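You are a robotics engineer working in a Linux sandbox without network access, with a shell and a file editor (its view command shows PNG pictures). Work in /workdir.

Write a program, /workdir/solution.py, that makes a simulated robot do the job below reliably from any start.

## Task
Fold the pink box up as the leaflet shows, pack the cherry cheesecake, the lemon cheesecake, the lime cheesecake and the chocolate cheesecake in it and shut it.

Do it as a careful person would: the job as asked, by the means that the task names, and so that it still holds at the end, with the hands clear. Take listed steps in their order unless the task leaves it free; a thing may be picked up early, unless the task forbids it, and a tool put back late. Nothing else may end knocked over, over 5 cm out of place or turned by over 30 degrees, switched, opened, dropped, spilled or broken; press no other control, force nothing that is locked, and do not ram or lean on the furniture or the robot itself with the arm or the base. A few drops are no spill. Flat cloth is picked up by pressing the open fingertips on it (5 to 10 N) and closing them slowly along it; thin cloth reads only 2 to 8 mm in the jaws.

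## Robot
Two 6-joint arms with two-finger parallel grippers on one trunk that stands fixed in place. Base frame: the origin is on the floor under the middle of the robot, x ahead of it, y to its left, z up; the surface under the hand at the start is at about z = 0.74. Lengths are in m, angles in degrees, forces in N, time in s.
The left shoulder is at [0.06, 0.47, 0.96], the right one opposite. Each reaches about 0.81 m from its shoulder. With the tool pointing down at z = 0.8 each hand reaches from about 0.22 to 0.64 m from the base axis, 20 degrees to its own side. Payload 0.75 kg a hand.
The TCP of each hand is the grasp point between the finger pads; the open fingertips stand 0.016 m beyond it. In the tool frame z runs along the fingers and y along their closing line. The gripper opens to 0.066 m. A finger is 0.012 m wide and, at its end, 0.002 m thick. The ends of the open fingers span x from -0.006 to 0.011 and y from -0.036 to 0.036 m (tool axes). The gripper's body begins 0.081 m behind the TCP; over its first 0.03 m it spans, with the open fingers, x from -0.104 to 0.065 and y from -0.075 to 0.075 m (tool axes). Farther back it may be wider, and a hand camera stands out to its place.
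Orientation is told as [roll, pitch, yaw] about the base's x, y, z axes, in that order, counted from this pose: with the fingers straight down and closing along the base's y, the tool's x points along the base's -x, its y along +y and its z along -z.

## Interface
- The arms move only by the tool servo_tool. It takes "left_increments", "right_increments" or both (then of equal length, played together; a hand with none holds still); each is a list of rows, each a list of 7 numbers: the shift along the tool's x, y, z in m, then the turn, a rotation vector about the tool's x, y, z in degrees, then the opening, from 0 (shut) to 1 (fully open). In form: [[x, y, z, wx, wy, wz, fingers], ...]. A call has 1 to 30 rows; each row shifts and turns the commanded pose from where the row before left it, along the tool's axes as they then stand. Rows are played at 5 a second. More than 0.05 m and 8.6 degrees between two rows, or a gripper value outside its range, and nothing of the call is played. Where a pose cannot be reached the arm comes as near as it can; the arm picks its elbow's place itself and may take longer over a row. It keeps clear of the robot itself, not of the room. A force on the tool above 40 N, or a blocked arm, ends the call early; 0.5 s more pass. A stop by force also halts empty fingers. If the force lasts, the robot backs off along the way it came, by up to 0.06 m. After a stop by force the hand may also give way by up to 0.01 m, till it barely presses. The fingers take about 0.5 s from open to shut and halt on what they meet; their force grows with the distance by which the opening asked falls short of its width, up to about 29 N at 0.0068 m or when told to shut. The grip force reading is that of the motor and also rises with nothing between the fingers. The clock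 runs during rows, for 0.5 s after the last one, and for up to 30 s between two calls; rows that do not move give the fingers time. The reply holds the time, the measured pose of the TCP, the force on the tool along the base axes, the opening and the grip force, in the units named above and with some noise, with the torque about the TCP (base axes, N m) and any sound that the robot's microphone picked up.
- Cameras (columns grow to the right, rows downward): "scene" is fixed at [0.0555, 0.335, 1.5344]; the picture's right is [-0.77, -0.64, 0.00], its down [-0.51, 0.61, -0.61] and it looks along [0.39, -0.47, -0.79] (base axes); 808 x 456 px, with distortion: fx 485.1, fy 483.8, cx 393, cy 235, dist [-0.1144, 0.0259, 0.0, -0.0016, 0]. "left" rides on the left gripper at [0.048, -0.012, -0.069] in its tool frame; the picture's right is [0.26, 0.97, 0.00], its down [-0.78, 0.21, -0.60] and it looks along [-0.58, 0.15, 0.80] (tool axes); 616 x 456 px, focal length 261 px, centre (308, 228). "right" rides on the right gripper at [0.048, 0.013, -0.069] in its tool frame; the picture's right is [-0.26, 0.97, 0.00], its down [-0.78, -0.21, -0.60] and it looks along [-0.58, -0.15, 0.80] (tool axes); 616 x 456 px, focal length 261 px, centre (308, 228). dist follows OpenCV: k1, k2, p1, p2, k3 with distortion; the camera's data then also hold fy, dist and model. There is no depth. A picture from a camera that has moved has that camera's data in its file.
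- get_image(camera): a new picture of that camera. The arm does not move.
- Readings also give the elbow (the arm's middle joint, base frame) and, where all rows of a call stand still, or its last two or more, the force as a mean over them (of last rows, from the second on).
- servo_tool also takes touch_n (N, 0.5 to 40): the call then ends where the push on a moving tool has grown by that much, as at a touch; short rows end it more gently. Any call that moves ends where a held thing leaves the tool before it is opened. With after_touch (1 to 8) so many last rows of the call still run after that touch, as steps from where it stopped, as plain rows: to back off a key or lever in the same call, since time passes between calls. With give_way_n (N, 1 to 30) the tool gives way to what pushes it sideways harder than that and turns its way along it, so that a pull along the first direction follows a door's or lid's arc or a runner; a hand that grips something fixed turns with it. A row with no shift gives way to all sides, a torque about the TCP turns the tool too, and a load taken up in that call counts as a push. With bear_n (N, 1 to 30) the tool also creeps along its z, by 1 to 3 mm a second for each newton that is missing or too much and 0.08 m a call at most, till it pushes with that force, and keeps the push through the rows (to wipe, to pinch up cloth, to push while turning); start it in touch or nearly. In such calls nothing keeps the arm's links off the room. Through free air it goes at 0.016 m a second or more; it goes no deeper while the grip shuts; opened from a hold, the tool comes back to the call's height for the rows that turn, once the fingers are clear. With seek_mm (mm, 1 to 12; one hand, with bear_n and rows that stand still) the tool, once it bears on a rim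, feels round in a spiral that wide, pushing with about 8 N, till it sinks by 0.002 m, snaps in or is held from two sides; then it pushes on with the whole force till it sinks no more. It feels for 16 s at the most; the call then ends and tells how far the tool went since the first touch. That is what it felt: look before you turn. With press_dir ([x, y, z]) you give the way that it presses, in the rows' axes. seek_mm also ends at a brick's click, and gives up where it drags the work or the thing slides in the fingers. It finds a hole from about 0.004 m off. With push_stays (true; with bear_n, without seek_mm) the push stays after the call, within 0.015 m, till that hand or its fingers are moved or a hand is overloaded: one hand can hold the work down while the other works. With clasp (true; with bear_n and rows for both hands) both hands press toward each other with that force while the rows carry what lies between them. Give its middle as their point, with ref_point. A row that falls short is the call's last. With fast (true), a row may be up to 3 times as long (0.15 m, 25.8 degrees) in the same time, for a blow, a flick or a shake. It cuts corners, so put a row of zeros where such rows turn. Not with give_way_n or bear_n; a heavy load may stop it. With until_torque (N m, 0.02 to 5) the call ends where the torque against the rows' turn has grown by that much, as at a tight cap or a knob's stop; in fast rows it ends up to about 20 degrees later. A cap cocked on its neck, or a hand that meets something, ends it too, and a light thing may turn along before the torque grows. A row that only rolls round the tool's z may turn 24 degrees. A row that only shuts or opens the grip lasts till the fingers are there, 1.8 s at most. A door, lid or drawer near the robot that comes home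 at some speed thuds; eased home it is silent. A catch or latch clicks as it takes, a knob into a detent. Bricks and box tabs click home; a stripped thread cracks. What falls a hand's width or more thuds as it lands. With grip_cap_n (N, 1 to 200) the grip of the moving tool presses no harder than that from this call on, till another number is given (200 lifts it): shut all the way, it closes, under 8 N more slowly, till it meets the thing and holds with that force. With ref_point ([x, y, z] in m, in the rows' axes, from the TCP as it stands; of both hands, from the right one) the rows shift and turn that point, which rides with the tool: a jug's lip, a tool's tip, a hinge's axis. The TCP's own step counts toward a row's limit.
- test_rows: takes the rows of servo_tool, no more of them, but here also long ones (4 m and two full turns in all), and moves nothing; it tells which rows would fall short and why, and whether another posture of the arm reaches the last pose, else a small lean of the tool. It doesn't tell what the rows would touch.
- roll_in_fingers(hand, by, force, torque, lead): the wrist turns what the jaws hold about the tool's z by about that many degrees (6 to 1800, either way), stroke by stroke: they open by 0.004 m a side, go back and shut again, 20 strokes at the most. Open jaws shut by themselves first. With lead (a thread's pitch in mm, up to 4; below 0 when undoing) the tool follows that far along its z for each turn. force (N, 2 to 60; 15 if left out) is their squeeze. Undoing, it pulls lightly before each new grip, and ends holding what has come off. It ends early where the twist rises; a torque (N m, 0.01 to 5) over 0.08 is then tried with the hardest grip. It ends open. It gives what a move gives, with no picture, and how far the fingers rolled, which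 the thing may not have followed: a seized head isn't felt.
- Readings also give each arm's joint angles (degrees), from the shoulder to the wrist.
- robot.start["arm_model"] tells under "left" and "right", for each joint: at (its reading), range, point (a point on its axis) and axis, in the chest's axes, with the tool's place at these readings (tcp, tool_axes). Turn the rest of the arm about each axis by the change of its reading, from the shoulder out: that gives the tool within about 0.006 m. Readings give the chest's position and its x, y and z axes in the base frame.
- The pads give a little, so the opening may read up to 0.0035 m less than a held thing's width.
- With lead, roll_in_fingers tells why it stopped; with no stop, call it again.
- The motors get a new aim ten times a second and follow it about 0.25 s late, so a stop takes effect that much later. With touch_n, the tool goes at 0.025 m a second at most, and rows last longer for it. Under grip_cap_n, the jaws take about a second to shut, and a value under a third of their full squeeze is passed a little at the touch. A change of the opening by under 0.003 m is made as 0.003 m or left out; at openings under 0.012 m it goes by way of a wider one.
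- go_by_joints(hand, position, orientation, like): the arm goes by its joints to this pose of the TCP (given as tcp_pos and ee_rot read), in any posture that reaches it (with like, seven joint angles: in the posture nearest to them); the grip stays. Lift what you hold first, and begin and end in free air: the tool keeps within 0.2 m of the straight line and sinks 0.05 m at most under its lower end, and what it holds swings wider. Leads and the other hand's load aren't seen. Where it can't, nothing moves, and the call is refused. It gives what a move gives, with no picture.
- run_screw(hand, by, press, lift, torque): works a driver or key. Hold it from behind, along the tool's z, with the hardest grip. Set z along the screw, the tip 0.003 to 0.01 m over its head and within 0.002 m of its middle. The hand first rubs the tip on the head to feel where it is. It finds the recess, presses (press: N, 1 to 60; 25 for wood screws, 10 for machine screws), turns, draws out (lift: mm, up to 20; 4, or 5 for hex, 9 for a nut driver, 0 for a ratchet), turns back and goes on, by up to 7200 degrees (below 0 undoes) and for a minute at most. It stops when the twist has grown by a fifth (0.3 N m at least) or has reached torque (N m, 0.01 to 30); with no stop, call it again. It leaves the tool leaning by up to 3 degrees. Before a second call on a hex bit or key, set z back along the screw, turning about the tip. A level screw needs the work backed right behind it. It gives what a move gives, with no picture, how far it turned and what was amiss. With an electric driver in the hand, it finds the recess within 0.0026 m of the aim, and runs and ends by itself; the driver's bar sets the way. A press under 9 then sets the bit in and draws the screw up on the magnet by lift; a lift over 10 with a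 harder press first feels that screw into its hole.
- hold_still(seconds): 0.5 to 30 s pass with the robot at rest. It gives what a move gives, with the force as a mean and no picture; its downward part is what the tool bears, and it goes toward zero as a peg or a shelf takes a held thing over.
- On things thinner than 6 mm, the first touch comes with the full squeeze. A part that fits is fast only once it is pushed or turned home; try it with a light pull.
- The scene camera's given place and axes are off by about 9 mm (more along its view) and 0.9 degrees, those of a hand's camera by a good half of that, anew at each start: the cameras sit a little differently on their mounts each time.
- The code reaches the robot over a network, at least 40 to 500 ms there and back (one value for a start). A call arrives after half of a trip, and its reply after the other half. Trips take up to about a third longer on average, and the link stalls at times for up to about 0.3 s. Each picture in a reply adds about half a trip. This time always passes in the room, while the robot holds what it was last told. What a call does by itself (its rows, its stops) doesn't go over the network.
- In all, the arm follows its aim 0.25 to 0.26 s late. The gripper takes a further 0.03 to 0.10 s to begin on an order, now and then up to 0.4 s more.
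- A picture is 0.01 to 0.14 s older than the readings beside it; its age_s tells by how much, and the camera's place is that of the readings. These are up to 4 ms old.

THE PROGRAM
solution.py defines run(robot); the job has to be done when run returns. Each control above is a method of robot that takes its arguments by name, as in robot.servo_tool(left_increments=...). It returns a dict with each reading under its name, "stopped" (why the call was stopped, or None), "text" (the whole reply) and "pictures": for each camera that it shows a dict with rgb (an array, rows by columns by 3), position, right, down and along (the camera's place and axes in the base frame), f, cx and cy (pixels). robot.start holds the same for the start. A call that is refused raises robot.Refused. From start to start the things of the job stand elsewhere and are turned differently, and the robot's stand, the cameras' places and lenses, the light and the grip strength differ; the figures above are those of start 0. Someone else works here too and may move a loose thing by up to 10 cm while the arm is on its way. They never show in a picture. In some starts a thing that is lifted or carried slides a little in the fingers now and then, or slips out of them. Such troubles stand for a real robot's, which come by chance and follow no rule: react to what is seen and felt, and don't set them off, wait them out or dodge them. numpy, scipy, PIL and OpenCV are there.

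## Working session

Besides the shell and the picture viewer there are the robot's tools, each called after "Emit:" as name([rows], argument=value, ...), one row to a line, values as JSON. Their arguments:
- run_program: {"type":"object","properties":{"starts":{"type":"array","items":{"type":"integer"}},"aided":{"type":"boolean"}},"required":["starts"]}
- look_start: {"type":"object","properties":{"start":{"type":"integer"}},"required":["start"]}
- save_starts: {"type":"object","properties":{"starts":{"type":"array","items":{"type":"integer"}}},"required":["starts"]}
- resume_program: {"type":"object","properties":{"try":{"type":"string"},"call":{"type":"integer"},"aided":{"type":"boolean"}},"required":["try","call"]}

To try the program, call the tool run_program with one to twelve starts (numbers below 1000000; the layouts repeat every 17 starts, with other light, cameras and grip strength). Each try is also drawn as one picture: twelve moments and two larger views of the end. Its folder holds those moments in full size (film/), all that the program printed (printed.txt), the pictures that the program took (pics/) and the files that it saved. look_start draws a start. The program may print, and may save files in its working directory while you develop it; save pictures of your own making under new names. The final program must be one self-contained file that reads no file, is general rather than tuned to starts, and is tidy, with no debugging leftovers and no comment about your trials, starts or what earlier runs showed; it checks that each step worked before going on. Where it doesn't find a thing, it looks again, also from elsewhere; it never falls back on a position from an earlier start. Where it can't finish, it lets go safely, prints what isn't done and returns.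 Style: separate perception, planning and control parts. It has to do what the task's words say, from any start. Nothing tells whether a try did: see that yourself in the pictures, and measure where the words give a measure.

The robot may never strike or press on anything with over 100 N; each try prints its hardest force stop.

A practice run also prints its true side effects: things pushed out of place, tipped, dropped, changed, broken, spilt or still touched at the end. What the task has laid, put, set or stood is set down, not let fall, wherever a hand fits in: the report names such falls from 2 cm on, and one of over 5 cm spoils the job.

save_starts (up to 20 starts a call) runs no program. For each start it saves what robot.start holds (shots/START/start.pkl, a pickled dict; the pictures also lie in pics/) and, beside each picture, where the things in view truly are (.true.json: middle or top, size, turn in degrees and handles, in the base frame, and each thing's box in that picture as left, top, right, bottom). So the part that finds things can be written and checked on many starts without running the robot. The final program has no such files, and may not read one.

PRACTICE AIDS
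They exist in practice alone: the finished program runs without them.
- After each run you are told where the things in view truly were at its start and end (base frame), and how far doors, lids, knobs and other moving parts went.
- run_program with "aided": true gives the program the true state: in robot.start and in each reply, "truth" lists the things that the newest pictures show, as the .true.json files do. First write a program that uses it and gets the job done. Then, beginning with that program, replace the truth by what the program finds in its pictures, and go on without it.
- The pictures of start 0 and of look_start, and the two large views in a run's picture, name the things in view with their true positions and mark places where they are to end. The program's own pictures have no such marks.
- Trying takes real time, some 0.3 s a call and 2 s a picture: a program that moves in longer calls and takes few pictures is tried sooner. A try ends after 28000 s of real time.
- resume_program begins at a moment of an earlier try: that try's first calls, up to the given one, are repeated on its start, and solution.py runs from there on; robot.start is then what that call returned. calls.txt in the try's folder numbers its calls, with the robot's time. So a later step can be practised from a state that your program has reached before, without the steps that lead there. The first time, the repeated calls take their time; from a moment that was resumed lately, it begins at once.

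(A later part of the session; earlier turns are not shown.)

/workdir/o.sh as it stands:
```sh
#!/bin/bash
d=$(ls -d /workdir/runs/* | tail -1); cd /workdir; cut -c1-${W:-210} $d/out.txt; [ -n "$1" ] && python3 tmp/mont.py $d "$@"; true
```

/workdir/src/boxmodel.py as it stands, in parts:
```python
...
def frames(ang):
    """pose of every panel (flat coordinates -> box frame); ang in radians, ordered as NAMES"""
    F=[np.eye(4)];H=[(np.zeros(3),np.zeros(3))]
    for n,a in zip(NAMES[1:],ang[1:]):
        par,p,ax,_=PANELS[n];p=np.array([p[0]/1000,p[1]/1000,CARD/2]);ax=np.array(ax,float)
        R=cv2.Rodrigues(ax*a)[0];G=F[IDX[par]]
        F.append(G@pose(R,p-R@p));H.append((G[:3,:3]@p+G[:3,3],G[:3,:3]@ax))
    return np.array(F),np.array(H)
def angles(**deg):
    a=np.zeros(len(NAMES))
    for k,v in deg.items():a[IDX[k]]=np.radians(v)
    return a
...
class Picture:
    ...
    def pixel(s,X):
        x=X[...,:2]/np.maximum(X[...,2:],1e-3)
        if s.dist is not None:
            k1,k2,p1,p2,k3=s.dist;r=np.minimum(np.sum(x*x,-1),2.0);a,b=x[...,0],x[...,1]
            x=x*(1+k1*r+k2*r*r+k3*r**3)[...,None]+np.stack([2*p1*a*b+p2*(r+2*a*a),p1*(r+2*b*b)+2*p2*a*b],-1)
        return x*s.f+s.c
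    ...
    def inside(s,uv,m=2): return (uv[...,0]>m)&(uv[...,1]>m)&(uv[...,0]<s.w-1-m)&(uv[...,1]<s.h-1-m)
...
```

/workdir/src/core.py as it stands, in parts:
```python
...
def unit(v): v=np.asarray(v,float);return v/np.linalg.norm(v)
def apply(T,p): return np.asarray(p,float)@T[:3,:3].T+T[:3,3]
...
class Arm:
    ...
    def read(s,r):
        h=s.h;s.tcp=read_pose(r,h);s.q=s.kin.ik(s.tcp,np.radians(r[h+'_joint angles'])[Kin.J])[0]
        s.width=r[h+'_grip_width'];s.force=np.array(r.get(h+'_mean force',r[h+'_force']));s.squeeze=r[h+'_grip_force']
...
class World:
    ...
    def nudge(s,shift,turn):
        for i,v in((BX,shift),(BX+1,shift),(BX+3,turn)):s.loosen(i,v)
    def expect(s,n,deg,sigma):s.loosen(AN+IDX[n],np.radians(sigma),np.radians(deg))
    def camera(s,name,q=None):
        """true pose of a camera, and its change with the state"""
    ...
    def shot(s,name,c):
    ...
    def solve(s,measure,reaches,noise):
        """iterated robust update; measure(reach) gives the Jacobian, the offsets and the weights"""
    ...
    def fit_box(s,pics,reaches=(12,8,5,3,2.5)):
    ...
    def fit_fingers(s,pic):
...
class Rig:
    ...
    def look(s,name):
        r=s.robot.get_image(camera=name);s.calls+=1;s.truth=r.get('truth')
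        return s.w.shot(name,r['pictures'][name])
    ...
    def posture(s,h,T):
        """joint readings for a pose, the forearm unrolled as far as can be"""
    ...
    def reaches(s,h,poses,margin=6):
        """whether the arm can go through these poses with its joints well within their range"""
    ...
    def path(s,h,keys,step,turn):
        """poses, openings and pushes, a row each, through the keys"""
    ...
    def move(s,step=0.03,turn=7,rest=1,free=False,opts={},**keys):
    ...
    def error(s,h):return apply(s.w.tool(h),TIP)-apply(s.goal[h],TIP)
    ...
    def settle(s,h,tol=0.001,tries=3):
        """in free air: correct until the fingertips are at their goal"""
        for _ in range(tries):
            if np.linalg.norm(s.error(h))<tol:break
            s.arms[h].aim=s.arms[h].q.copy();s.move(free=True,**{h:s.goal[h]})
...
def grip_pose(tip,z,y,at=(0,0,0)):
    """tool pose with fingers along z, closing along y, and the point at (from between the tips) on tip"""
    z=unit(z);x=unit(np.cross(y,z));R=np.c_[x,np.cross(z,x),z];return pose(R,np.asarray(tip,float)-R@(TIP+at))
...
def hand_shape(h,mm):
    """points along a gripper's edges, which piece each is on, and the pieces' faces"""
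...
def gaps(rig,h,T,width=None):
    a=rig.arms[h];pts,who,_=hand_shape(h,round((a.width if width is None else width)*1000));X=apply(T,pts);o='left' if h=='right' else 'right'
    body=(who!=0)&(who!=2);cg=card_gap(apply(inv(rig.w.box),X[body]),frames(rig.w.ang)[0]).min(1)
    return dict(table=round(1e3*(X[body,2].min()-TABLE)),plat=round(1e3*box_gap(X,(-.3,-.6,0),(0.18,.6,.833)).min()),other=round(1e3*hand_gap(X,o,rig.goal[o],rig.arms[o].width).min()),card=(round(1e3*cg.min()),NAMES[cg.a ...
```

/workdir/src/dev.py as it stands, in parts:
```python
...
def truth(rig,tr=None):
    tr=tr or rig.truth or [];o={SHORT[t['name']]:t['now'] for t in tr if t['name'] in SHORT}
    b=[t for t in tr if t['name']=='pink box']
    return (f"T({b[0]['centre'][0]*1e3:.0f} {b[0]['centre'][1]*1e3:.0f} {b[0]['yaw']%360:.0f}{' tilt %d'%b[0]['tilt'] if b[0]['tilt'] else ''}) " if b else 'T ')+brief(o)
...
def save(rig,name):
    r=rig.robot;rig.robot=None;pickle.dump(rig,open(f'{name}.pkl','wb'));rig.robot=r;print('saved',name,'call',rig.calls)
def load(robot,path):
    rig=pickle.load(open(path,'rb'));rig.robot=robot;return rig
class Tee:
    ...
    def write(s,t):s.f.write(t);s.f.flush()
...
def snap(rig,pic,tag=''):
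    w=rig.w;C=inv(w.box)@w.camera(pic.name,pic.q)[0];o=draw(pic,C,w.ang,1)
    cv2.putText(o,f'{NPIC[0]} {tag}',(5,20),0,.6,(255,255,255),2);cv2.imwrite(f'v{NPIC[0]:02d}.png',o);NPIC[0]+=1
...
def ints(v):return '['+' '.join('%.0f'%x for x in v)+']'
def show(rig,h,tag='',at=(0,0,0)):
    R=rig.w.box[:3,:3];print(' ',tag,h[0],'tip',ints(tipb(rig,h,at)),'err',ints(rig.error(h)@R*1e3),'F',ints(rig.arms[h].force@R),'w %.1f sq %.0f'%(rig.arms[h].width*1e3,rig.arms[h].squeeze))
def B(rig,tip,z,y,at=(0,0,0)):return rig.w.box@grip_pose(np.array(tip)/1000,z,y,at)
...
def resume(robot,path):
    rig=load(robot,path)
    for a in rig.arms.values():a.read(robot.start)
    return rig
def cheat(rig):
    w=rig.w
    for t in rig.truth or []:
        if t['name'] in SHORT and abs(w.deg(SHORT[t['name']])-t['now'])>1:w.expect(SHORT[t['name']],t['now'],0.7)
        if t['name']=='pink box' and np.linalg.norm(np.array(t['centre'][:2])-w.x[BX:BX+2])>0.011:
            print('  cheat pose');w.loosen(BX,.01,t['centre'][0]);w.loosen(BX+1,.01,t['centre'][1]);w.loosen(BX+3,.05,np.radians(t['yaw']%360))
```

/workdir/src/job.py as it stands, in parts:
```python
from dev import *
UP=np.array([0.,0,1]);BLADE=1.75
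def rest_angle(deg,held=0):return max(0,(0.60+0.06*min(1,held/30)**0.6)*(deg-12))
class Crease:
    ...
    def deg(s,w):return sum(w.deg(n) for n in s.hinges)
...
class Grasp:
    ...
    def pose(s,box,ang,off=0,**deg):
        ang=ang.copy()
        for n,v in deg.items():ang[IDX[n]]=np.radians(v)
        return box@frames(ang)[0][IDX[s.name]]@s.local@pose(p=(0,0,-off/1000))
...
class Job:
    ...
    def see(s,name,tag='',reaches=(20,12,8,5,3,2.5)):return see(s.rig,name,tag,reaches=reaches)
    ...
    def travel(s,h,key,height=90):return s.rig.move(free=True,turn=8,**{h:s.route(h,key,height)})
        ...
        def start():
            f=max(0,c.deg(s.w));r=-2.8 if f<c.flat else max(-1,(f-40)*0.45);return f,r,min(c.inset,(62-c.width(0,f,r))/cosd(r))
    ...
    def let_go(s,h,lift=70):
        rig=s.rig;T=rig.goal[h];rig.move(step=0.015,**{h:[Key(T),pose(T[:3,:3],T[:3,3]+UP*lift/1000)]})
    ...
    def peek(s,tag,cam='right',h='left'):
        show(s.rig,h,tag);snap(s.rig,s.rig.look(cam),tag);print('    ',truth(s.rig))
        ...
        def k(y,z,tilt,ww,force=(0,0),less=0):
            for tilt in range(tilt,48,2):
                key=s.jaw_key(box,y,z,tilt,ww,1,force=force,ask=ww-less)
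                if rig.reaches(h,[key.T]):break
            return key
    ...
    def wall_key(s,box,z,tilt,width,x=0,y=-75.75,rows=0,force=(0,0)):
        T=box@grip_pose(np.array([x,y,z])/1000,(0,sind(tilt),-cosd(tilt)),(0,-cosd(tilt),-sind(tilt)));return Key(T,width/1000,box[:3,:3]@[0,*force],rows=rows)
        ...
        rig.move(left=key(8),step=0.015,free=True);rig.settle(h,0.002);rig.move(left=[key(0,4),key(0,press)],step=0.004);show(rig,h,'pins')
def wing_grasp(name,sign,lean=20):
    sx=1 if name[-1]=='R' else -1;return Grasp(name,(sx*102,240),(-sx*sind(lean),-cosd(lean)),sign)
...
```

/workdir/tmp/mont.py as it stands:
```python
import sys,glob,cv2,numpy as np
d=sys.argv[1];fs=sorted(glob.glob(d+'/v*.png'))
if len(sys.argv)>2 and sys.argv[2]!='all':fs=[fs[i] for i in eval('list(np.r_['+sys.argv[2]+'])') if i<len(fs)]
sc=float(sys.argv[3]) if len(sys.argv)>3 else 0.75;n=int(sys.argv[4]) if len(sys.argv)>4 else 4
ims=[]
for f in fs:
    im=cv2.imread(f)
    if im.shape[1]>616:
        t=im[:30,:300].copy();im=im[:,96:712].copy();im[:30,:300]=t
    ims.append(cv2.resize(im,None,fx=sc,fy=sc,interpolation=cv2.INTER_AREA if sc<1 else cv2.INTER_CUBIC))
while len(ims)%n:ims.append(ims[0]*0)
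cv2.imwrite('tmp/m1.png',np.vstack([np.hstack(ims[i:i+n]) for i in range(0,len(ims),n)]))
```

View /workdir/tmp/m1.png

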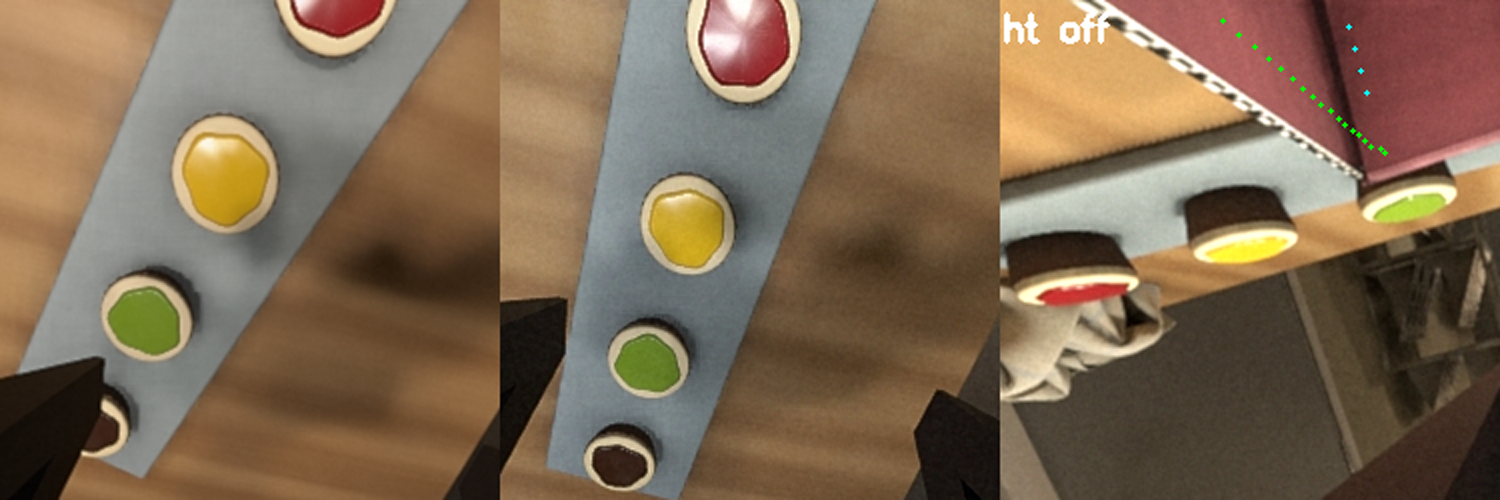

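```bash
cd /workdir; cat > src/cakes.py <<'E'
from core import *
CAKE_R,CAKE_H,RIM_R,BOARD_H=0.024,0.0235,0.0228,0.01
def plan_view(pic,C,z,lo,hi,res):
    """log colours of a picture on a level plane, indexed by x and y, and where the plane is in view"""
    x,y=(np.arange(a,b,res) for a,b in zip(lo,hi));G=np.stack(np.meshgrid(x,y,[z],indexing='ij'),-1)[:,:,0]
    X=apply(inv(C),G);uv=pic.pixel(X);ok=(X[...,2]>0.02)&pic.inside(uv)&(np.abs(X[...,:2]).max(-1)<1.3*X[...,2])
    return G[...,:2],np.log(pic.at(pic.soft,uv)+6),ok&(pic.at(pic.robot.astype(np.float32),uv)<0.5)
def find_cakes(pic,C,z,lo=(0.2,-0.25),hi=(0.7,0.32),res=0.001):
    """(score, middle, topping colour) of each cream ring at this height"""
    G,L,ok=plan_view(pic,C,z,lo,hi,res);g=cv2.GaussianBlur(L[...,1],(0,0),0.8);b=cv2.GaussianBlur(L[...,2],(0,0),2);n=32
    g,b,ok=(np.pad(a,n) for a in(g,b,ok));h,w=L.shape[:2]
    def at(a,r,t):i,j=n+round(r*np.cos(t)),n+round(r*np.sin(t));return a[i:i+h:2,j:j+w:2]
    total=0;count=0
    for t in np.arange(24)*np.pi/12:
        ring=np.max([at(g,r,t) for r in(19,21,23)],0);out=np.min([at(g,r,t) for r in(25,27,29)],0);v=at(ok,20,t)&at(ok,28,t)
        blue=np.max([at(b,r,t) for r in(19,21,23)],0)-at(b,11,t)
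        total=total+v*np.clip(np.minimum(ring-out,blue)/0.25,-1,1);count=count+v
    score=cv2.GaussianBlur((total/np.maximum(count,20)).astype(np.float32),(0,0),1);found=[]
    while score.max()>0.5:
        i,j=np.unravel_index(score.argmax(),score.shape);top=np.median(L[max(0,2*i-9):2*i+10,max(0,2*j-9):2*j+10].reshape(-1,3),0)
        ring=np.median([L[np.clip(2*i+round(20.5*np.cos(t)),0,h-1),np.clip(2*j+round(20.5*np.sin(t)),0,w-1)] for t in np.arange(24)*np.pi/12],0)
        found.append((float(score[i,j]),G[2*i,2*j],top-ring));cv2.circle(score,(int(j),int(i)),20,0,-1)
    return found
def find_board(views,res=0.004):
    """middle and turn of the blue-grey board"""
    E=0
    for pic,C in views:
        G,L,ok=plan_view(pic,C,TABLE+BOARD_H,(0.15,-0.2),(0.72,0.36),res);ok&=L[...,1]>np.median(L[...,1][ok])-0.7 if ok.any() else ok
        blue=2*L[...,2]-L[...,0]-L[...,1]-3*np.maximum(0,L[...,0]+L[...,2]-2*L[...,1]-0.15)
        if ok.sum()>3000:E=E+ok*np.clip((blue-np.percentile(blue[ok],35)-0.75)/0.3,-1,1)
    best=(-1,None,None);u=np.arange(-48,49)*res;X,Y=np.meshgrid(u,u,indexing='ij')
    for a in np.radians(np.arange(-60,61,2)):
        d=np.maximum(np.abs(X*np.cos(a)+Y*np.sin(a))-0.16,np.abs(Y*np.cos(a)-X*np.sin(a))-0.05);K=(d<0)*1.0-(d>0)*(d<0.016)
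        S=cv2.filter2D(np.float32(E),-1,np.float32(K/np.sum(d<0)),borderType=cv2.BORDER_CONSTANT);i=np.unravel_index(S.argmax(),S.shape)
        if S[i]>best[0]:best=(float(S[i]),G[i],a)
    return best
E
cat > tmp/tc.py <<'E'
import sys;sys.path.insert(0,'/workdir/src')
from cakes import *
import json,glob,time
np.set_printoptions(precision=2,suppress=True,linewidth=200)
for s in range(17):
    st=pickle.load(open(f'shots/{s}/start.pkl','rb'));rig=Rig(None,st);w=rig.w;T={}
    for g in glob.glob(f'shots/{s}/pics/*.true.json'):
        t=json.load(open(g));t=t if isinstance(t,list) else t['things'];T.update({x['name']:x for x in t})
    for n in('left','scene'):
        p=w.shot(n,st['pictures'][n]);C=w.camera(n,p.q)[0];t0=time.time();f=find_cakes(p,C,0.7735);b=find_board([(p,C)]) if (s,n)!=(12,'left') else (0,np.zeros(2),0)
        print(s,n[0],'board %.2f'%b[0],b[1].round(3),round(np.degrees(b[2])),(T['cake board']['centre'][:2],round((T['cake board']['yaw'])%180-90)) if 'cake board' in T and n=='left' else '',' '.join(f'{a:.2f}({c[0]:.2f},{c[1]:.2f})' for a,c,col in f),'%.1fs'%(time.time()-t0))
        if s in(0,5,8) and n=='left':print([(c[0].round(2),col) for a,c,col in f])
E
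python3 tmp/tc.py
```

```text
0 l board 0.59 [0.42 0.13] -20 ([0.418, 0.127], -20) 0.95(0.46,0.12) 0.90(0.38,0.15) 0.61(0.53,0.09) 0.8s
[(np.float64(0.46), array([-0.55, -0.28, -1.24], dtype=float32)), (np.float64(0.38), array([-0.01, -0.09, -1.37], dtype=float32)), (np.float64(0.53), array([-0.99, -1.18, -1.24], dtype=float32))]
0 s board 0.47 [0.43 0.14] -20  0.87(0.32,0.18) 0.86(0.39,0.16) 0.85(0.47,0.13) 0.8s
1 l board 0.87 [0.47 0.07] -2 ([0.48, 0.083], -2) 0.95(0.60,0.07) 0.94(0.44,0.07) 0.94(0.52,0.07) 0.90(0.36,0.08) 0.7s
1 s board 0.59 [0.48 0.09] -2  0.91(0.52,0.09) 0.84(0.60,0.08) 0.73(0.45,0.09) 0.51(0.70,0.13) 0.7s
2 l board 0.78 [0.42 0.03] 4  0.98(0.38,0.03) 0.96(0.47,0.03) 0.88(0.55,0.04) 0.64(0.30,0.02) 0.6s
2 s board 0.48 [0.41 0.08] 6  0.88(0.37,0.07) 0.83(0.53,0.09) 0.83(0.29,0.06) 0.67(0.45,0.08) 0.7s
3 l board 0.62 [0.45 0.17] -8 ([0.43, 0.152], -14) 0.89(0.58,0.15) 0.87(0.42,0.18) 0.77(0.49,0.16) 0.7s
3 s board 0.37 [0.45 0.15] -14  0.87(0.42,0.16) 0.64(0.34,0.18) 0.53(0.49,0.14) 0.7s
4 l board 0.69 [0.51 0.08] -6 ([0.499, 0.074], -8) 0.98(0.55,0.08) 0.96(0.47,0.09) 0.89(0.64,0.07) 0.85(0.39,0.10) 0.6s
4 s board 0.79 [0.51 0.08] -8  0.98(0.54,0.07) 0.96(0.47,0.08) 0.89(0.62,0.06) 0.79(0.39,0.09) 0.7s
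5 l board 0.60 [0.4  0.04] -6 ([0.413, 0.04], -9) 0.97(0.52,0.03) 0.96(0.45,0.03) 0.95(0.37,0.04) 0.6s
[(np.float64(0.52), array([-1.23, -1.56, -1.65], dtype=float32)), (np.float64(0.45), array([-0.58, -0.3 , -1.23], dtype=float32)), (np.float64(0.37), array([ 0.06, -0.07, -1.27], dtype=float32))]
5 s board 0.75 [0.41 0.04] -10  0.96(0.37,0.04) 0.86(0.45,0.03) 0.85(0.53,0.02) 0.81(0.29,0.06) 0.7s
6 l board 0.78 [0.42 0.08] 10  0.92(0.53,0.09) 0.92(0.46,0.08) 0.89(0.38,0.07) 0.86(0.31,0.06) 0.7s
6 s board 0.58 [0.41 0.09] 14  0.90(0.45,0.10) 0.85(0.37,0.09) 0.72(0.53,0.12) 0.7s
7 l board 0.83 [0.43 0.11] 8 ([0.398, 0.116], 10) 0.97(0.46,0.11) 0.82(0.54,0.13) 0.78(0.38,0.10) 0.7s
7 s board 0.76 [0.41 0.11] 10  0.78(0.45,0.11) 0.78(0.37,0.10) 0.77(0.29,0.08) 0.71(0.53,0.13) 0.7s
8 l board 0.67 [0.39 0.1 ] 2 ([0.444, 0.098], -2) 0.90(0.37,0.10) 0.89(0.45,0.10) 0.88(0.52,0.11) 0.64(0.30,0.10) 0.7s
[(np.float64(0.37), array([ 0.01, -0.12, -1.34], dtype=float32)), (np.float64(0.45), array([-0.39, -0.15, -1.14], dtype=float32)), (np.float64(0.52), array([-1.05, -1.41, -1.49], dtype=float32)), (np.float64(0.3), array([-0.2 , -1.09, -0.97], dtype=float32))]
8 s board 0.79 [0.46 0.08] -2  0.92(0.51,0.07) 0.87(0.34,0.08) 0.86(0.59,0.07) 0.84(0.43,0.08) 0.7s
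9 l board 0.84 [0.47 0.13] -18  0.95(0.51,0.12) 0.92(0.36,0.17) 0.92(0.43,0.15) 0.90(0.58,0.10) 0.7s
9 s board 0.76 [0.46 0.14] -20  0.87(0.42,0.14) 0.84(0.50,0.11) 0.68(0.35,0.17) 0.58(0.57,0.09) 0.7s
10 l board 0.75 [0.43 0.06] 20  0.98(0.47,0.07) 0.89(0.39,0.04) 0.84(0.55,0.10) 0.7s
10 s board 0.77 [0.41 0.08] 24  0.98(0.45,0.09) 0.85(0.53,0.13) 0.80(0.30,0.03) 0.73(0.38,0.06) 0.7s
11 l board 0.64 [0.4  0.16] -8 ([0.42, 0.166], -7) 0.94(0.52,0.14) 0.94(0.37,0.16) 0.94(0.44,0.15) 0.7s
11 s board 0.64 [0.43 0.16] -8  0.88(0.47,0.15) 0.76(0.31,0.17) 0.75(0.39,0.16) 0.69(0.55,0.14) 0.7s
12 l board 0.00 [0. 0.] 0   0.1s
12 s board 0.32 [0.64 0.11] 60   0.7s
13 l board 0.83 [0.44 0.17] -4 ([0.445, 0.173], -5) 0.97(0.40,0.17) 0.94(0.48,0.16) 0.94(0.57,0.16) 0.84(0.32,0.18) 0.7s
13 s board 0.42 [0.43 0.15] -6  0.86(0.39,0.15) 0.70(0.31,0.16) 0.7s
14 l board 0.71 [0.43 0.06] -24 ([0.425, 0.052], -27) 0.97(0.47,0.05) 0.94(0.40,0.08) 0.92(0.54,0.01) 0.84(0.33,0.12) 0.7s
14 s board 0.79 [0.44 0.06] -26  0.96(0.48,0.04) 0.86(0.40,0.07) 0.84(0.55,0.01) 0.83(0.33,0.11) 0.7s
15 l board 0.66 [0.41 0.06] 6 ([0.416, 0.068], 5) 0.95(0.53,0.07) 0.92(0.45,0.06) 0.90(0.37,0.05) 0.7s
15 s board 0.56 [0.4  0.07] 6  0.87(0.52,0.08) 0.78(0.36,0.07) 0.74(0.44,0.07) 0.66(0.28,0.06) 0.7s
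16 l board 0.43 [0.41 0.16] 6 ([0.41, 0.132], 3) 0.83(0.46,0.16) 0.68(0.53,0.17) 0.7s
16 s board 0.18 [0.43 0.12] 2   0.7s
```

```bash
cd /workdir; cat >> src/cakes.py <<'E'
def flavour(tint):
    """which cake has a topping of this colour, relative to its cream"""
    known={'cherry':(-0.25,-1.15,-1.0),'lemon':(0,-0.1,-1.25),'lime':(-0.5,-0.25,-1.2),'chocolate':(-1.1,-1.35,-1.4)}
    f=lambda c:np.array([2*(c[0]-c[1]),c[0]])
    return min(known,key=lambda k:np.linalg.norm(f(known[k])-f(tint)))
def fit_rim(pic,C,top,up=np.array([0,0,1.]),height=0.004):
    """middle of a cake's top from the edge of its cream, and the share of the edge that was seen"""
    a=unit(np.cross(up,[1,0,0]));t=np.arange(60)*np.pi/30;D=np.cos(t)[:,None]*a+np.sin(t)[:,None]*np.cross(up,a);p=np.array(top,float);V=inv(C)
    green=np.ascontiguousarray(pic.soft[...,1]);W=np.diag(1/np.array([0.02,0.02,height])**2)
    for reach in(0.004,0.003,0.002,0.0015):
        r=np.arange(-reach-.001,reach+.00101,0.00025);uv=pic.pixel(apply(V,p+(RIM_R+r)[None,:,None]*D[:,None]));g=pic.at(green,uv)
        drop=(g[:,:-4]-g[:,4:])/(g.max(1,keepdims=True)+10);j=drop.argmax(1);k=np.arange(60);near=np.abs(np.arange(drop.shape[1])-j[:,None])<=3
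        wt=np.clip(drop,0,None)**2*near+1e-9;off=wt@r[2:-2]/wt.sum(1)
        ok=(drop[k,j]>0.08)&pic.inside(uv).all(1)&(pic.at(pic.robot.astype(np.float32),uv).max(1)<0.5)
        ray=p+RIM_R*D-C[:3,3];J=D-up*(np.sum(ray*D,1)/(ray@up))[:,None];d=np.zeros(3)
        for it in range(5):
            u=ok/(1+((off-J@d)/(reach/3))**2)**2/0.001**2;d=np.linalg.solve(J.T@(J*u[:,None])+W,J.T@(u*off)-W@(p-top))
        p+=d
    return p,float(np.mean(ok&(np.abs(off-J@d)<0.0006)))
E
python3 - <<'E'
s=open('/workdir/src/job.py').read()
s=s.replace('from dev import *','from dev import *\nfrom cakes import *')
a=s.index('def wing_grasp')
s=s[:a]+'''    def shift(s,goal):
        rig=s.rig;w=s.w
        def key(box,z,ww,**o):return next(k for k in(s.wall_key(box,z,t,ww,**o) for t in range(3,30,2)) if rig.reaches('left',[k.T]))
        s.travel('left',key(w.box,85,36),90);s.see('left','wall');box=w.box
        rig.move(left=key(box,24,36),step=0.015,free=True);rig.settle('left',0.002);rig.move(left=key(box,24,0,rows=3),opts=dict(grip_cap_n=8))
        a=w.x[[BX,BX+1,BX+3]];boxes=[pose(rot([0,0,b[2]]),[b[0],b[1],TABLE]) for b in np.linspace(a,goal,6)[1:]]
        rig.move(left=[key(b,24,0) for b in boxes],step=0.01)
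        rig.move(left=[key(boxes[-1],24,36,rows=3),key(boxes[-1],100,36)],step=0.015,opts=dict(grip_cap_n=200));w.x[[BX,BX+1,BX+3]]=goal;w.nudge(0.006,0.04);s.see('left','shifted')
    def cakes(s):
        rig=s.rig;s.travel('left',Key(lean_pose((0.40,0.10,TABLE+0.2),0,0),OPEN),200);p=rig.look('left');s.w.fit_fingers(p);print(s.w.fit_box([p]));C=s.w.camera('left',p.q)[0];snap(rig,p)
        found={flavour(c):np.r_[xy,TABLE+BOARD_H+CAKE_H] for sc,xy,c in find_cakes(p,C,TABLE+BOARD_H+CAKE_H)}
        for n,v in found.items():print(n,(v*1e3),fit_rim(p,C,v)[0]*1e3,s.true(n))
        return found
    def true(s,n):return [(np.array(t['centre'])*1e3,t['tilt']) for t in s.rig.truth or [] if t['name'].startswith(n)]
    def least_tilt(s,point,az):
        return next((t for t in range(0,60,2) if s.rig.reaches('left',[lean_pose(point,t,az),lean_pose(point+UP*0.07,t,az)])),None)
    def pack(s,name,top,spot):
        rig=s.rig;w=s.w;h='left';sink=0.0115
        az=np.degrees(np.arctan2(top[1]-0.47,top[0]-0.06));t1=s.least_tilt(top-UP*sink,az)
        def place():return apply(w.box,np.r_[spot,3+23.5]/1000)-UP*sink
        az2=np.degrees(w.x[BX+3])+90;t2=s.least_tilt(place(),az2);most=22 if spot[1]<0 else 31
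        t2=max(t2,min(most,t1));t1=max(t1,t2);print(name,'tilts',t1,t2)
        s.travel(h,Key(lean_pose(top+UP*0.05,t1,az),OPEN),100);p=rig.look(h);C=w.camera(h,p.q)[0]
        f=find_cakes(p,C,top[2],top[:2]-0.06,top[:2]+0.06);xy=min(f,key=lambda c:np.linalg.norm(c[1]-top[:2]))[1]
        top,q=fit_rim(p,C,np.r_[xy,top[2]]);print(' seen',top*1e3,q,s.true(name));snap(rig,p,name)
        rig.move(left=[lean_pose(top+UP*0.015,t1,az)],step=0.015,free=True);rig.settle(h,0.0015)
        rig.move(left=[lean_pose(top-UP*sink,t1,az)],step=0.008,free=True);print(' err',rig.error(h)*1e3)
        rig.move(left=Key(rig.goal[h],0,rows=3),rest=4,opts=dict(grip_cap_n=4));show(rig,h,'grip')
        rig.move(left=lean_pose(top+UP*0.062,t1,az),step=0.015);s.peek('lifted','left');print(s.true(name))
        s.travel(h,lean_pose(place()+UP*0.065,t2,az2),80);s.see(h,'over');print(s.true(name))
        rig.move(left=lean_pose(place()+UP*0.03,t2,az2),step=0.012,free=True);rig.settle(h,0.0015)
        rig.move(left=lean_pose(place(),t2,az2),step=0.008);s.peek('down','left');print(s.true(name))
        rig.move(left=Key(rig.goal[h],0.055,rows=3));rig.move(left=lean_pose(place()+UP*0.075,t2,az2),step=0.012);s.see(h,'left');print(s.true(name),place()*1e3)
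def lean_pose(point,tilt,az):
    d=np.array([cosd(az),sind(az),0]);return grip_pose(point,d*sind(tilt)-UP*cosd(tilt),np.cross(UP,d),(0,0,-0.005))
'''+s[a:]
open('/workdir/src/job.py','w').write(s)
E
cat > solution.py <<'E'
import sys;sys.path.insert(0,'/workdir/src')
from job import *
def run(robot):
    rig=resume(robot,'/workdir/runs/036_start4/flap.pkl');w=rig.w;j=Job(rig);h='left'
    j.let_go('left',85);j.shift(np.array([0.335,-0.10,np.pi]));save(rig,'shifted')
    c=j.cakes()
    for n,spot in zip(('cherry','lemon','lime','chocolate'),((-30,33),(30,33),(-30,-24),(30,-24))):j.pack(n,c[n],spot)
    save(rig,'packed')
E
```

```text
(no output)
```

Emit:
resume_program(try="036_start4", call=325, aided=true)

```text
start 4: the program ran to its end; ended at 745 s after 82 calls; force stops 0; side effects: none; picture: runs/037_start4/film.png
truly, at the start (base frame, m): pink box middle [0.416, -0.178, 0.741], turned -168.0 degrees; cherry cheesecake middle [0.618, 0.057, 0.762], turned 82.0 degrees; pink box inside top [0.417, -0.18, 0.743], turned -168.0 degrees; lemon cheesecake middle [0.539, 0.069, 0.762], turned 132.0 degrees; lime cheesecake middle [0.459, 0.08, 0.762], turned -178.0 degrees; chocolate cheesecake middle [0.38, 0.091, 0.762], turned -128.0 degrees; pink box right side middle [0.313, -0.2, 0.741], turned to -0.0 degrees (shut 90.0, open 0.0); pink box inner wall middle [0.383, -0.022, 0.741], turned to 0.0 degrees (shut 90.0, open 0.0); pink box right back ear middle [0.334, -0.301, 0.741], turned to 0.0 degrees (shut 90.0, open 0.0); cake board middle [0.499, 0.074, 0.745], turned 82.0 degrees; pink box back wall middle [0.438, -0.279, 0.741], turned to -0.0 degrees (shut 90.0, open 0.0); pink box wall top middle [0.389, -0.049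, 0.741], turned to -0.0 degrees (shut 90.0, open 0.0); pink box right front ear middle [0.291, -0.097, 0.741], turned to -0.0 degrees (shut 90.0, open 0.0); pink box front wall middle [0.395, -0.076, 0.741], turned to -0.0 degrees (shut 90.0, open 0.0); pink box left side middle [0.52, -0.156, 0.741], turned to -0.0 degrees (shut 90.0, open 0.0); pink box right lid wing middle [0.365, -0.399, 0.741], turned to 0.0 degrees (shut 90.0, open 0.0)
truly, at the end (base frame, m): pink box middle [0.338, -0.096, 0.741], turned -179.0 degrees; cherry cheesecake middle [0.369, -0.13, 0.755], turned 28.0 degrees; pink box inside top [0.338, -0.098, 0.743], turned -179.0 degrees; lemon cheesecake middle [0.308, -0.131, 0.755], turned 83.0 degrees; lime cheesecake middle [0.368, -0.072, 0.755], turned 137.0 degrees; chocolate cheesecake middle [0.306, -0.073, 0.755], turned -169.0 degrees; pink box wall top middle [0.338, -0.02, 0.791], turned to 74.9 degrees (shut 90.0, open 0.0); pink box right side middle [0.256, -0.097, 0.766], turned to 88.5 degrees (shut 90.0, open 0.0); pink box inner wall middle [0.338, -0.024, 0.768], turned to 104.0 degrees (shut 90.0, open 0.0); pink box front wall middle [0.337, -0.017, 0.766], turned to 89.6 degrees (shut 90.0, open 0.0); pink box right back ear middle [0.285, -0.173, 0.767], turned to 89.8 degrees (shut 90.0, open 0.0); pink box left side middle [0.421, -0.095, 0.766], turned to 88.7 degrees (shut 90.0, open 0.0); pink box left back ear middle [0.394, -0.172, 0.767], turned to 88.8 degrees (shut 90.0, open 0.0); pink box back wall middle [0.34, -0.197, 0.752], turned to 26.4 degrees (shut 90.0, open 0.0); pink box lid flap middle [0.341, -0.341, 0.871], turned to 45.8 degrees (shut 90.0, open 0.0); pink box right lid wing middle [0.253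, -0.273, 0.821], turned to 55.6 degrees (shut 90.0, open 0.0)
truly, parts that move: pink box right side turns from 90 (shut) to 0 (open) degrees: -0 at the start, -0 to 88.8 on the way, 88.5 at the end; pink box inner wall turns from 90 (shut) to 0 (open) degrees: 0 at the start, 0 to 104 on the way, 104 at the end; pink box right back ear turns from 90 (shut) to 0 (open) degrees: 0 at the start, 0 to 89.9 on the way, 89.8 at the end; pink box back wall turns from 90 (shut) to 0 (open) degrees: -0 at the start, -0 to 37.7 on the way, 26.4 at the end; pink box wall top turns from 90 (shut) to 0 (open) degrees: -0 at the start, -0 to 76.3 on the way, 74.9 at the end; pink box right front ear turns from 90 (shut) to 0 (open) degrees: -0 at the start, -0 to -0 on the way, -0 at the end; pink box front wall turns from 90 (shut) to 0 (open) degrees: -0 at the start, -0 to 89.7 on the way, 89.6 at the end; pink box left side turns from 90 (shut) to 0 (open) degrees: -0 at the start, -0 to 88.8 on the way, 88.7 at the end
```

```bash
cd /workdir; W=130 ./o.sh all 0.5 5
```

```text
0 wall l 8/10 E(365 -120 182) sR89 sL89 bR89 bL89 fR90 fL90 wR57 wL58 F90 T76 I103 B29 L10 P46 | T(372 -119 183) sR89 sL89 bR90 bL
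1 shifted l 8/10 E(334 -101 180) sR89 sL89 bR89 bL89 fR90 fL90 wR57 wL58 F90 T75 I104 B27 L10 P46 | T(340 -98 180) sR89 sL89 bR90 
saved shifted call 336
(43, 45)
lemon [534.   66.  773.5] [531.1  65.6 774.7] [(array([539.,  69., 762.]), 0)]
lime [454.   78.  773.5] [453.2  77.3 774.3] [(array([459.,  80., 762.]), 0)]
cherry [612.   54.  773.5] [609.   54.  775.2] [(array([618.,  57., 762.]), 0)]
chocolate [380.   92.  773.5] [380.9  93.9 773.1] [(array([380.,  91., 762.]), 0)]
cherry tilts 36 36
 seen [611.7  53.1 774.9] 1.0 [(array([618.,  57., 762.]), 0)]
 err [-1.8  1.7 -2.9]
  grip l tip [-280 -151 16] err [-0 -0 -3] F [3 -2 1] w 44.5 sq 2
  lifted l tip [-278 -153 86] err [3 -2 -6] F [1 -1 -4] w 41.0 sq 2
     T(340 -98 180) sL89 bL89 wR56 wL56 F90 T75 B27 L10 P46
[(array([616.,  58., 833.]), 1)]
5 over l 88/96 E(334 -100 180) sR89 sL89 bR89 bL89 fR90 fL90 wR56 wL56 F90 T75 I104 B26 L10 P46 | T(340 -98 180) sR89 sL89 bR90 bL
[(array([ 369., -131.,  818.]), 0)]
  down l tip [-30 34 10] err [0 -1 -1] F [4 -5 2] w 41.0 sq 2
     T(340 -98 180) sR89 sL89 bR90 bL89 wL56 F90 T75 B27 L10 P46
[(array([ 369., -132.,  758.]), 0)]
7 left l 129/134 E(334 -100 180) sR89 sL89 bR89 bL89 fR90 fL90 wR56 wL55 F90 T75 I104 B27 L10 P46 | T(340 -97 180) sR89 sL89 bR90 
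[(array([ 369., -131.,  755.]), 0)] [ 363.8 -132.6  755.4]
lemon tilts 22 22
 seen [532.1  64.6 772.8] 1.0 [(array([539.,  68., 762.]), 0)]
 err [-3.1  1.7 -3.1]
  grip l tip [-199 -163 13] err [1 -0 -3] F [4 -4 3] w 43.8 sq 2
  lifted l tip [-196 -165 86] err [4 -2 -4] F [1 -1 -3] w 40.0 sq 2
     T(340 -97 180) sR89 sL89 bL89 wR56 wL56 F90 T75 L10 P46
[(array([536.,  69., 836.]), 0)]
10 over l 76/92 E(334 -100 180) sR89 sL89 bR89 bL89 fR90 fL90 wR56 wL55 F90 T75 I104 B27 L10 P46 | T(340 -97 180) sR89 sL89 bR90 b
[(array([ 307., -133.,  820.]), 0)]
  down l tip [29 32 8] err [-1 -3 -3] F [-1 0 2] w 40.0 sq 3
     T(340 -97 180) sR89 sL89 bR90 bL89 wR56 F90 T75 B27 L10 P46
[(array([ 310., -131.,  757.]), 0)]
12 left l 104/130 E(334 -100 180) sR89 sL89 bR89 bL89 fR90 fL90 wR56 wL56 F90 T75 I104 B27 L10 P46 | T(339 -96 181) sR88 sL89 bR90
[(array([ 309., -131.,  755.]), 0)] [ 303.8 -133.   755.4]
lime tilts 14 14
 seen [453.4  76.1 773. ] 1.0 [(array([459.,  79., 762.]), 0)]
 err [ 1.1 -1.6  0.2]
  grip l tip [-120 -174 14] err [1 1 -2] F [-0 0 3] w 41.6 sq 2
  lifted l tip [-119 -174 92] err [2 1 2] F [0 -1 -3] w 41.7 sq 4
     T(339 -96 181) sR88 sL89 bL89 wR56 wL56 F90 T75 I104 L10 P46
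[(array([457.,  78., 841.]), 1)]
15 over l 73/83 E(334 -100 180) sR89 sL89 bR89 bL89 fR90 fL90 wR56 wL55 F90 T75 I104 B27 L10 P46 | T(339 -96 181) sR88 sL89 bR90 b
[(array([368., -73., 820.]), 0)]
  down l tip [-30 -24 11] err [-0 -1 1] F [-1 -1 1] w 40.0 sq 3
     T(339 -96 181) sR88 sL89 bR90 bL89 F90 T75 I104 B26 P46
[(array([368., -72., 759.]), 0)]
17 left l 133/149 E(333 -100 180) sR89 sL89 bR89 bL89 fR90 fL90 wR56 wL55 F90 T75 I104 B27 L10 P46 | T(339 -96 181) sR88 sL89 bR90
[(array([368., -72., 755.]), 0)] [363.4 -75.9 755.4]
chocolate tilts 6 6
 seen [374.2  88.4 772.2] 0.9666666666666667 [(array([380.,  90., 762.]), 0)]
 err [-0.7  1.1 -0.6]
  grip l tip [-41 -189 14] err [1 -1 -1] F [-0 0 3] w 41.0 sq 3
  lifted l tip [-41 -189 92] err [0 -1 4] F [1 -1 -4] w 40.0 sq 2
     T(339 -96 181) sR88 sL89 bR90 bL89 wR56 wL56 F90 T75 L10 P46
[(array([380.,  90., 841.]), 0)]
20 over l 26/45 E(333 -100 180) sR89 sL89 bR89 bL89 fR90 fL90 wR56 wL55 F90 T75 I104 B27 L10 P45 | T(339 -96 181) sR88 sL89 bR90 b
[(array([308., -73., 818.]), 0)]
  down l tip [31 -26 7] err [1 -2 -3] F [3 -8 3] w 40.0 sq 3
     T(339 -96 181) sR88 sL89 bR90 bL89 F90 T75 I104 B26 L10 P46
[(array([307., -73., 755.]), 0)]
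22 left l 118/132 E(333 -100 180) sR89 sL89 bR89 bL89 fR90 fL90 wR55 wL55 F90 T75 I104 B27 L10 P45 | T(338 -96 181) sR88 sL89 bR90
[(array([306., -73., 755.]), 0)] [303.3 -75.7 755.4]
saved packed call 407
```

View /workdir/tmp/m1.png

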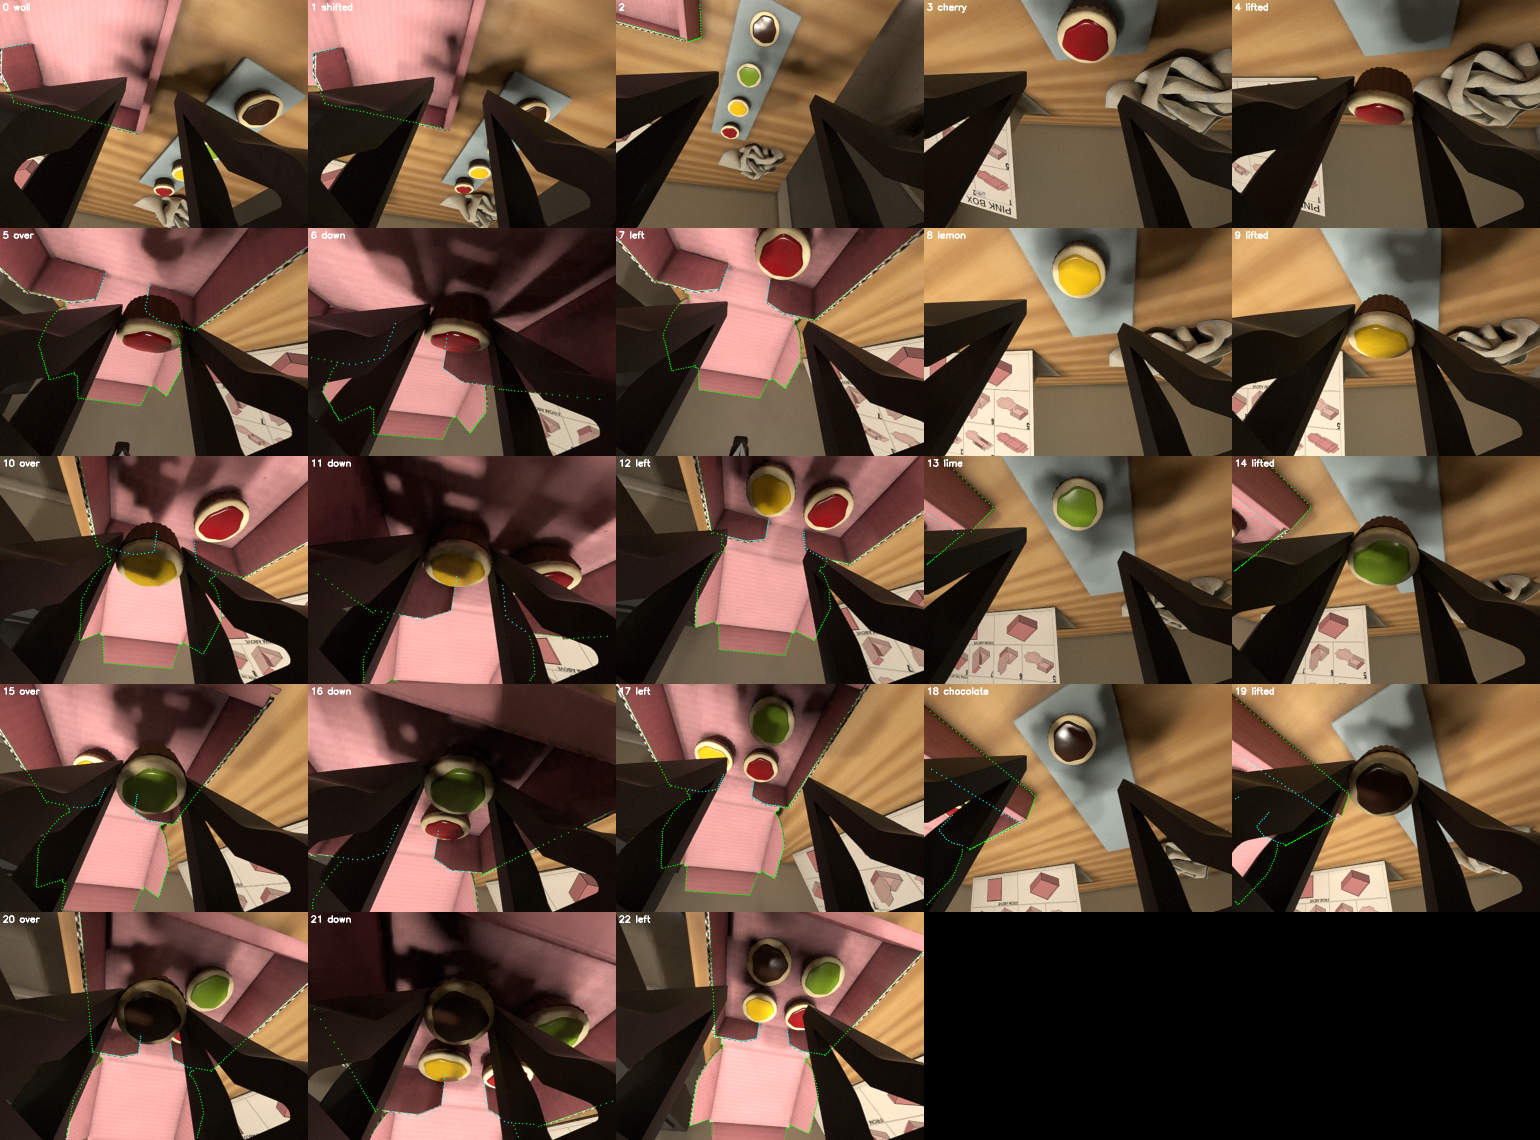

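```bash
cd /workdir; python3 - <<'E'
s=open('/workdir/src/job.py').read()
a=s.index('def lean_pose')
s=s[:a]+'''    def lid_point(s,back,lid,x,along,depth):return apply(frames(angles(back=back,lid=lid))[0][IDX['lid']],np.array([x,128.3+along,depth])/1000)
    def scoop_key(s,box,tip):
        return Key(box@grip_pose(tip,(0,-1,-1),(-1,0,0),(0,-0.033,0)),OPEN)
    def corner_key(s,box,lid,wing=None,along=108,back=90):
        """right jaws across the lid's far corner: one tip on the lid's outside, the other beside or on the wing"""
        A=s.lid_point(back,lid,-42,along,0);d=23
        Bp=s.lid_point(back,lid,-103,along,20) if wing is None else s.lid_point(back,lid,-77.1-d*cosd(wing)-1.5*sind(wing),along,1.5+d*sind(wing)-1.5*cosd(wing))
        c=unit(Bp-A);z=unit((0.5,-0.2,-0.85));z=unit(z-c*(z@c));ww=min(OPEN,np.linalg.norm(Bp-A))
        return Key(box@grip_pose(A,z,c,(0,-ww/2,0)),ww)
    def poke_key(s,box,lid,wing,out=0,along=105,back=90):
        d=24;p=s.lid_point(back,lid,77.1+d*cosd(wing)+1.5*sind(wing)+out,along,1.5+d*sind(wing)-1.5*cosd(wing));z=unit((-0.5,0.62,-0.6))
        return Key(box@grip_pose(p,z,np.cross(UP,z),(0,0.0017,0)),0)
    def raise_lid(s):
        rig=s.rig;w=s.w
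        s.travel('right',Key(B(rig,(0,300,240),(0,-.6,-1),(-1,0,0)),OPEN),240);s.see('right','lid');box=w.box;b0,l0=w.deg('back'),w.deg('lid')
        tip=lambda b,l,along=128,depth=-12:s.lid_point(b,l,-42,along,depth);end=tip(b0,l0,148,0)
        rig.move(right=[s.scoop_key(box,end+[0,.06,.1]),s.scoop_key(box,end+[0,.04,-.055]),s.scoop_key(box,end+[0,-.02,-.055])],free=True);s.peek('under',h='right')
        rig.move(right=[s.scoop_key(box,tip(b,l0,128,-12*(90-b)/60)) for b in np.linspace(b0,90,9)]+[s.scoop_key(box,tip(90,25,122,0))],step=0.015)
        rig.move(right=s.corner_key(box,25),turn=5);w.expect('back',89,3);w.expect('lid',26,4);s.see('right','up');show(rig,'right')
    def wings_in(s):
        rig=s.rig;w=s.w
        s.travel('left',s.poke_key(w.box,25,56,30),150);s.see('left','wing');box=w.box
        rig.move(left=s.poke_key(box,25,56,5),right=s.corner_key(box,25),step=0.01,free=True);rig.settle('left',0.002);rig.settle('right',0.002)
        Ws=(62,75,90,106)
        rig.move(left=[s.poke_key(box,25,W) for W in Ws],right=[s.corner_key(box,25,W) for W in Ws],turn=20,opts=dict(grip_cap_n=200));s.both('squeezed')
        for Ls in((30,35,40),(45,50,55),(60,64,68)):
            b=lambda L:2.5
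            rig.move(left=[s.poke_key(box,L,106,along=105+b(L)) for L in Ls],right=[s.corner_key(box,L,106,108+b(L)) for L in Ls]);s.both(Ls[-1])
        rig.move(left=[s.poke_key(box,68,106,12),s.poke_key(box,68,106,30)],right=[s.corner_key(box,68,70),s.corner_key(box,68)],step=0.02,turn=20);s.both('released')
        rig.move(left=pose(p=(0,0.03,0.06))@rig.goal['left'],right=pose(p=(0,0,0.06))@rig.goal['right']);s.both('off')
    def both(s,tag):
        rig=s.rig;show(rig,'left',tag);show(rig,'right',tag);p=rig.look('scene');t=rig.truth;p=rig.look('left');rig.truth=t+rig.truth;cheat(rig);snap(rig,p,str(tag));print('    ',truth(rig))
'''+s[a:]
open('/workdir/src/job.py','w').write(s)
E
cat > tmp/chk2.py <<'E'
import sys;sys.path.insert(0,'/workdir/src')
from job import *
rig=load(None,'runs/037_start4/packed.pkl');w=rig.w;j=Job(rig);box=w.box
for L,W in((25,None),(25,62),(25,106),(45,106),(68,106),(68,None)):
    for n,v in dict(back=90,lid=L,wingL=W or 56,wingR=W or 56).items():w.expect(n,v,1)
    if L==68 and not W:w.expect('wingL',88,1);w.expect('wingR',88,1)
    kr=j.corner_key(box,L,W);kl=j.poke_key(box,L,W or 56,0 if W else 20);rig.goal=dict(left=kl.T,right=kr.T);rig.arms['left'].width=0;rig.arms['right'].width=kr.width
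    for h,k in(('right',kr),('left',kl)):
        X=apply(k.T,hand_shape(h,round(k.width*1000))[0])
        print(L,W,h,round(k.width*1e3),rig.reaches(h,[k.T]),ints(np.degrees(rig.posture(h,k.T))),gaps(rig,h,k.T,k.width),X[:,0].max().round(2),(box[:3,:3].T@k.T[:3,2]*100).round())
E
python3 tmp/chk2.py
```

```text
25 None right 64 True [37 30 80 21 69 104] {'table': 186, 'plat': 201, 'other': 92, 'card': (26, 'lid')} 0.51 [ 22. -30. -93.]
25 None left 0 True [84 33 91 -78 27 98] {'table': 138, 'plat': 45, 'other': 102, 'card': (36, 'wingR')} 0.24 [-50.  62. -60.]
25 62 right 52 True [36 32 78 22 73 99] {'table': 183, 'plat': 201, 'other': 85, 'card': (28, 'lid')} 0.51 [ 29. -29. -91.]
25 62 left 0 True [81 34 90 -78 24 96] {'table': 137, 'plat': 44, 'other': 95, 'card': (25, 'lid')} 0.26 [-50.  62. -60.]
25 106 right 39 True [36 39 68 24 87 90] {'table': 176, 'plat': 201, 'other': 74, 'card': (18, 'wingL')} 0.53 [ 45. -23. -86.]
25 106 left 0 True [79 34 90 -78 23 95] {'table': 136, 'plat': 43, 'other': 86, 'card': (19, 'flap')} 0.28 [-50.  62. -60.]
45 106 right 39 True [38 51 52 26 96 104] {'table': 144, 'plat': 196, 'other': 76, 'card': (23, 'wingL')} 0.55 [ 55. -17. -82.]
45 106 left 0 True [78 34 98 -97 21 114] {'table': 108, 'plat': 15, 'other': 91, 'card': (15, 'flap')} 0.28 [-50.  62. -60.]
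68 106 right 39 True [39 62 40 29 100 119] {'table': 99, 'plat': 193, 'other': 78, 'card': (28, 'wingL')} 0.56 [ 62. -17. -77.]
68 106 left 0 True [78 37 102 65 -22 -46] {'table': 68, 'plat': -12, 'other': 93, 'card': (12, 'flap')} 0.28 [-50.  62. -60.]
68 None right 64 True [41 46 65 20 74 120] {'table': 119, 'plat': 193, 'other': 100, 'card': (41, 'flap')} 0.52 [ 31. -23. -92.]
68 None left 0 True [83 36 103 -109 26 132] {'table': 72, 'plat': -21, 'other': 103, 'card': (40, 'wingR')} 0.24 [-50.  62. -60.]
```

```bash
cd /workdir; python3 - <<'E'
s=open('/workdir/src/job.py').read()
a=s.index('    def poke_key');b=s.index('    def raise_lid')
s=s[:a]+'''    def poke_key(s,box,lid,wing,out=0,along=105,back=90):
        d=23;p=s.lid_point(back,lid,77.1+d*cosd(wing)+1.5*sind(wing)+out,along,1.5+d*sind(wing)-1.5*cosd(wing));z=unit((-0.5,0.3,-0.8))
        c=p-s.lid_point(back,lid,p[0]*1000-30,along,0);c=unit(c-z*(z@c))
        return Key(box@grip_pose(p,z,-c,(0,-0.03,0)),0.06)
'''+s[b:]
open('/workdir/src/job.py','w').write(s)
E
sed -i "s/rig.arms\['left'\].width=0/rig.arms['left'].width=.06/" tmp/chk2.py; python3 tmp/chk2.py | grep left
```

```text
25 None left 60 True [83 44 58 -36 58 -22] {'table': 172, 'plat': 58, 'other': 66, 'card': (32, 'lid')} 0.27 [-51.  30. -81.]
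25 62 left 60 True [80 45 57 -35 57 -26] {'table': 172, 'plat': 69, 'other': 49, 'card': (27, 'wingR')} 0.29 [-51.  30. -81.]
25 106 left 60 True [79 45 56 -34 57 -32] {'table': 170, 'plat': 76, 'other': 51, 'card': (18, 'flap')} 0.3 [-51.  30. -81.]
45 106 left 60 True [78 41 70 -38 49 -20] {'table': 143, 'plat': 54, 'other': 57, 'card': (22, 'lid')} 0.31 [-51.  30. -81.]
68 106 left 60 True [77 41 78 -43 41 -3] {'table': 102, 'plat': 26, 'other': 60, 'card': (20, 'wingR')} 0.31 [-51.  30. -81.]
68 None left 60 True [81 40 80 -44 43 5] {'table': 106, 'plat': 6, 'other': 74, 'card': (39, 'flap')} 0.27 [-51.  30. -81.]
```

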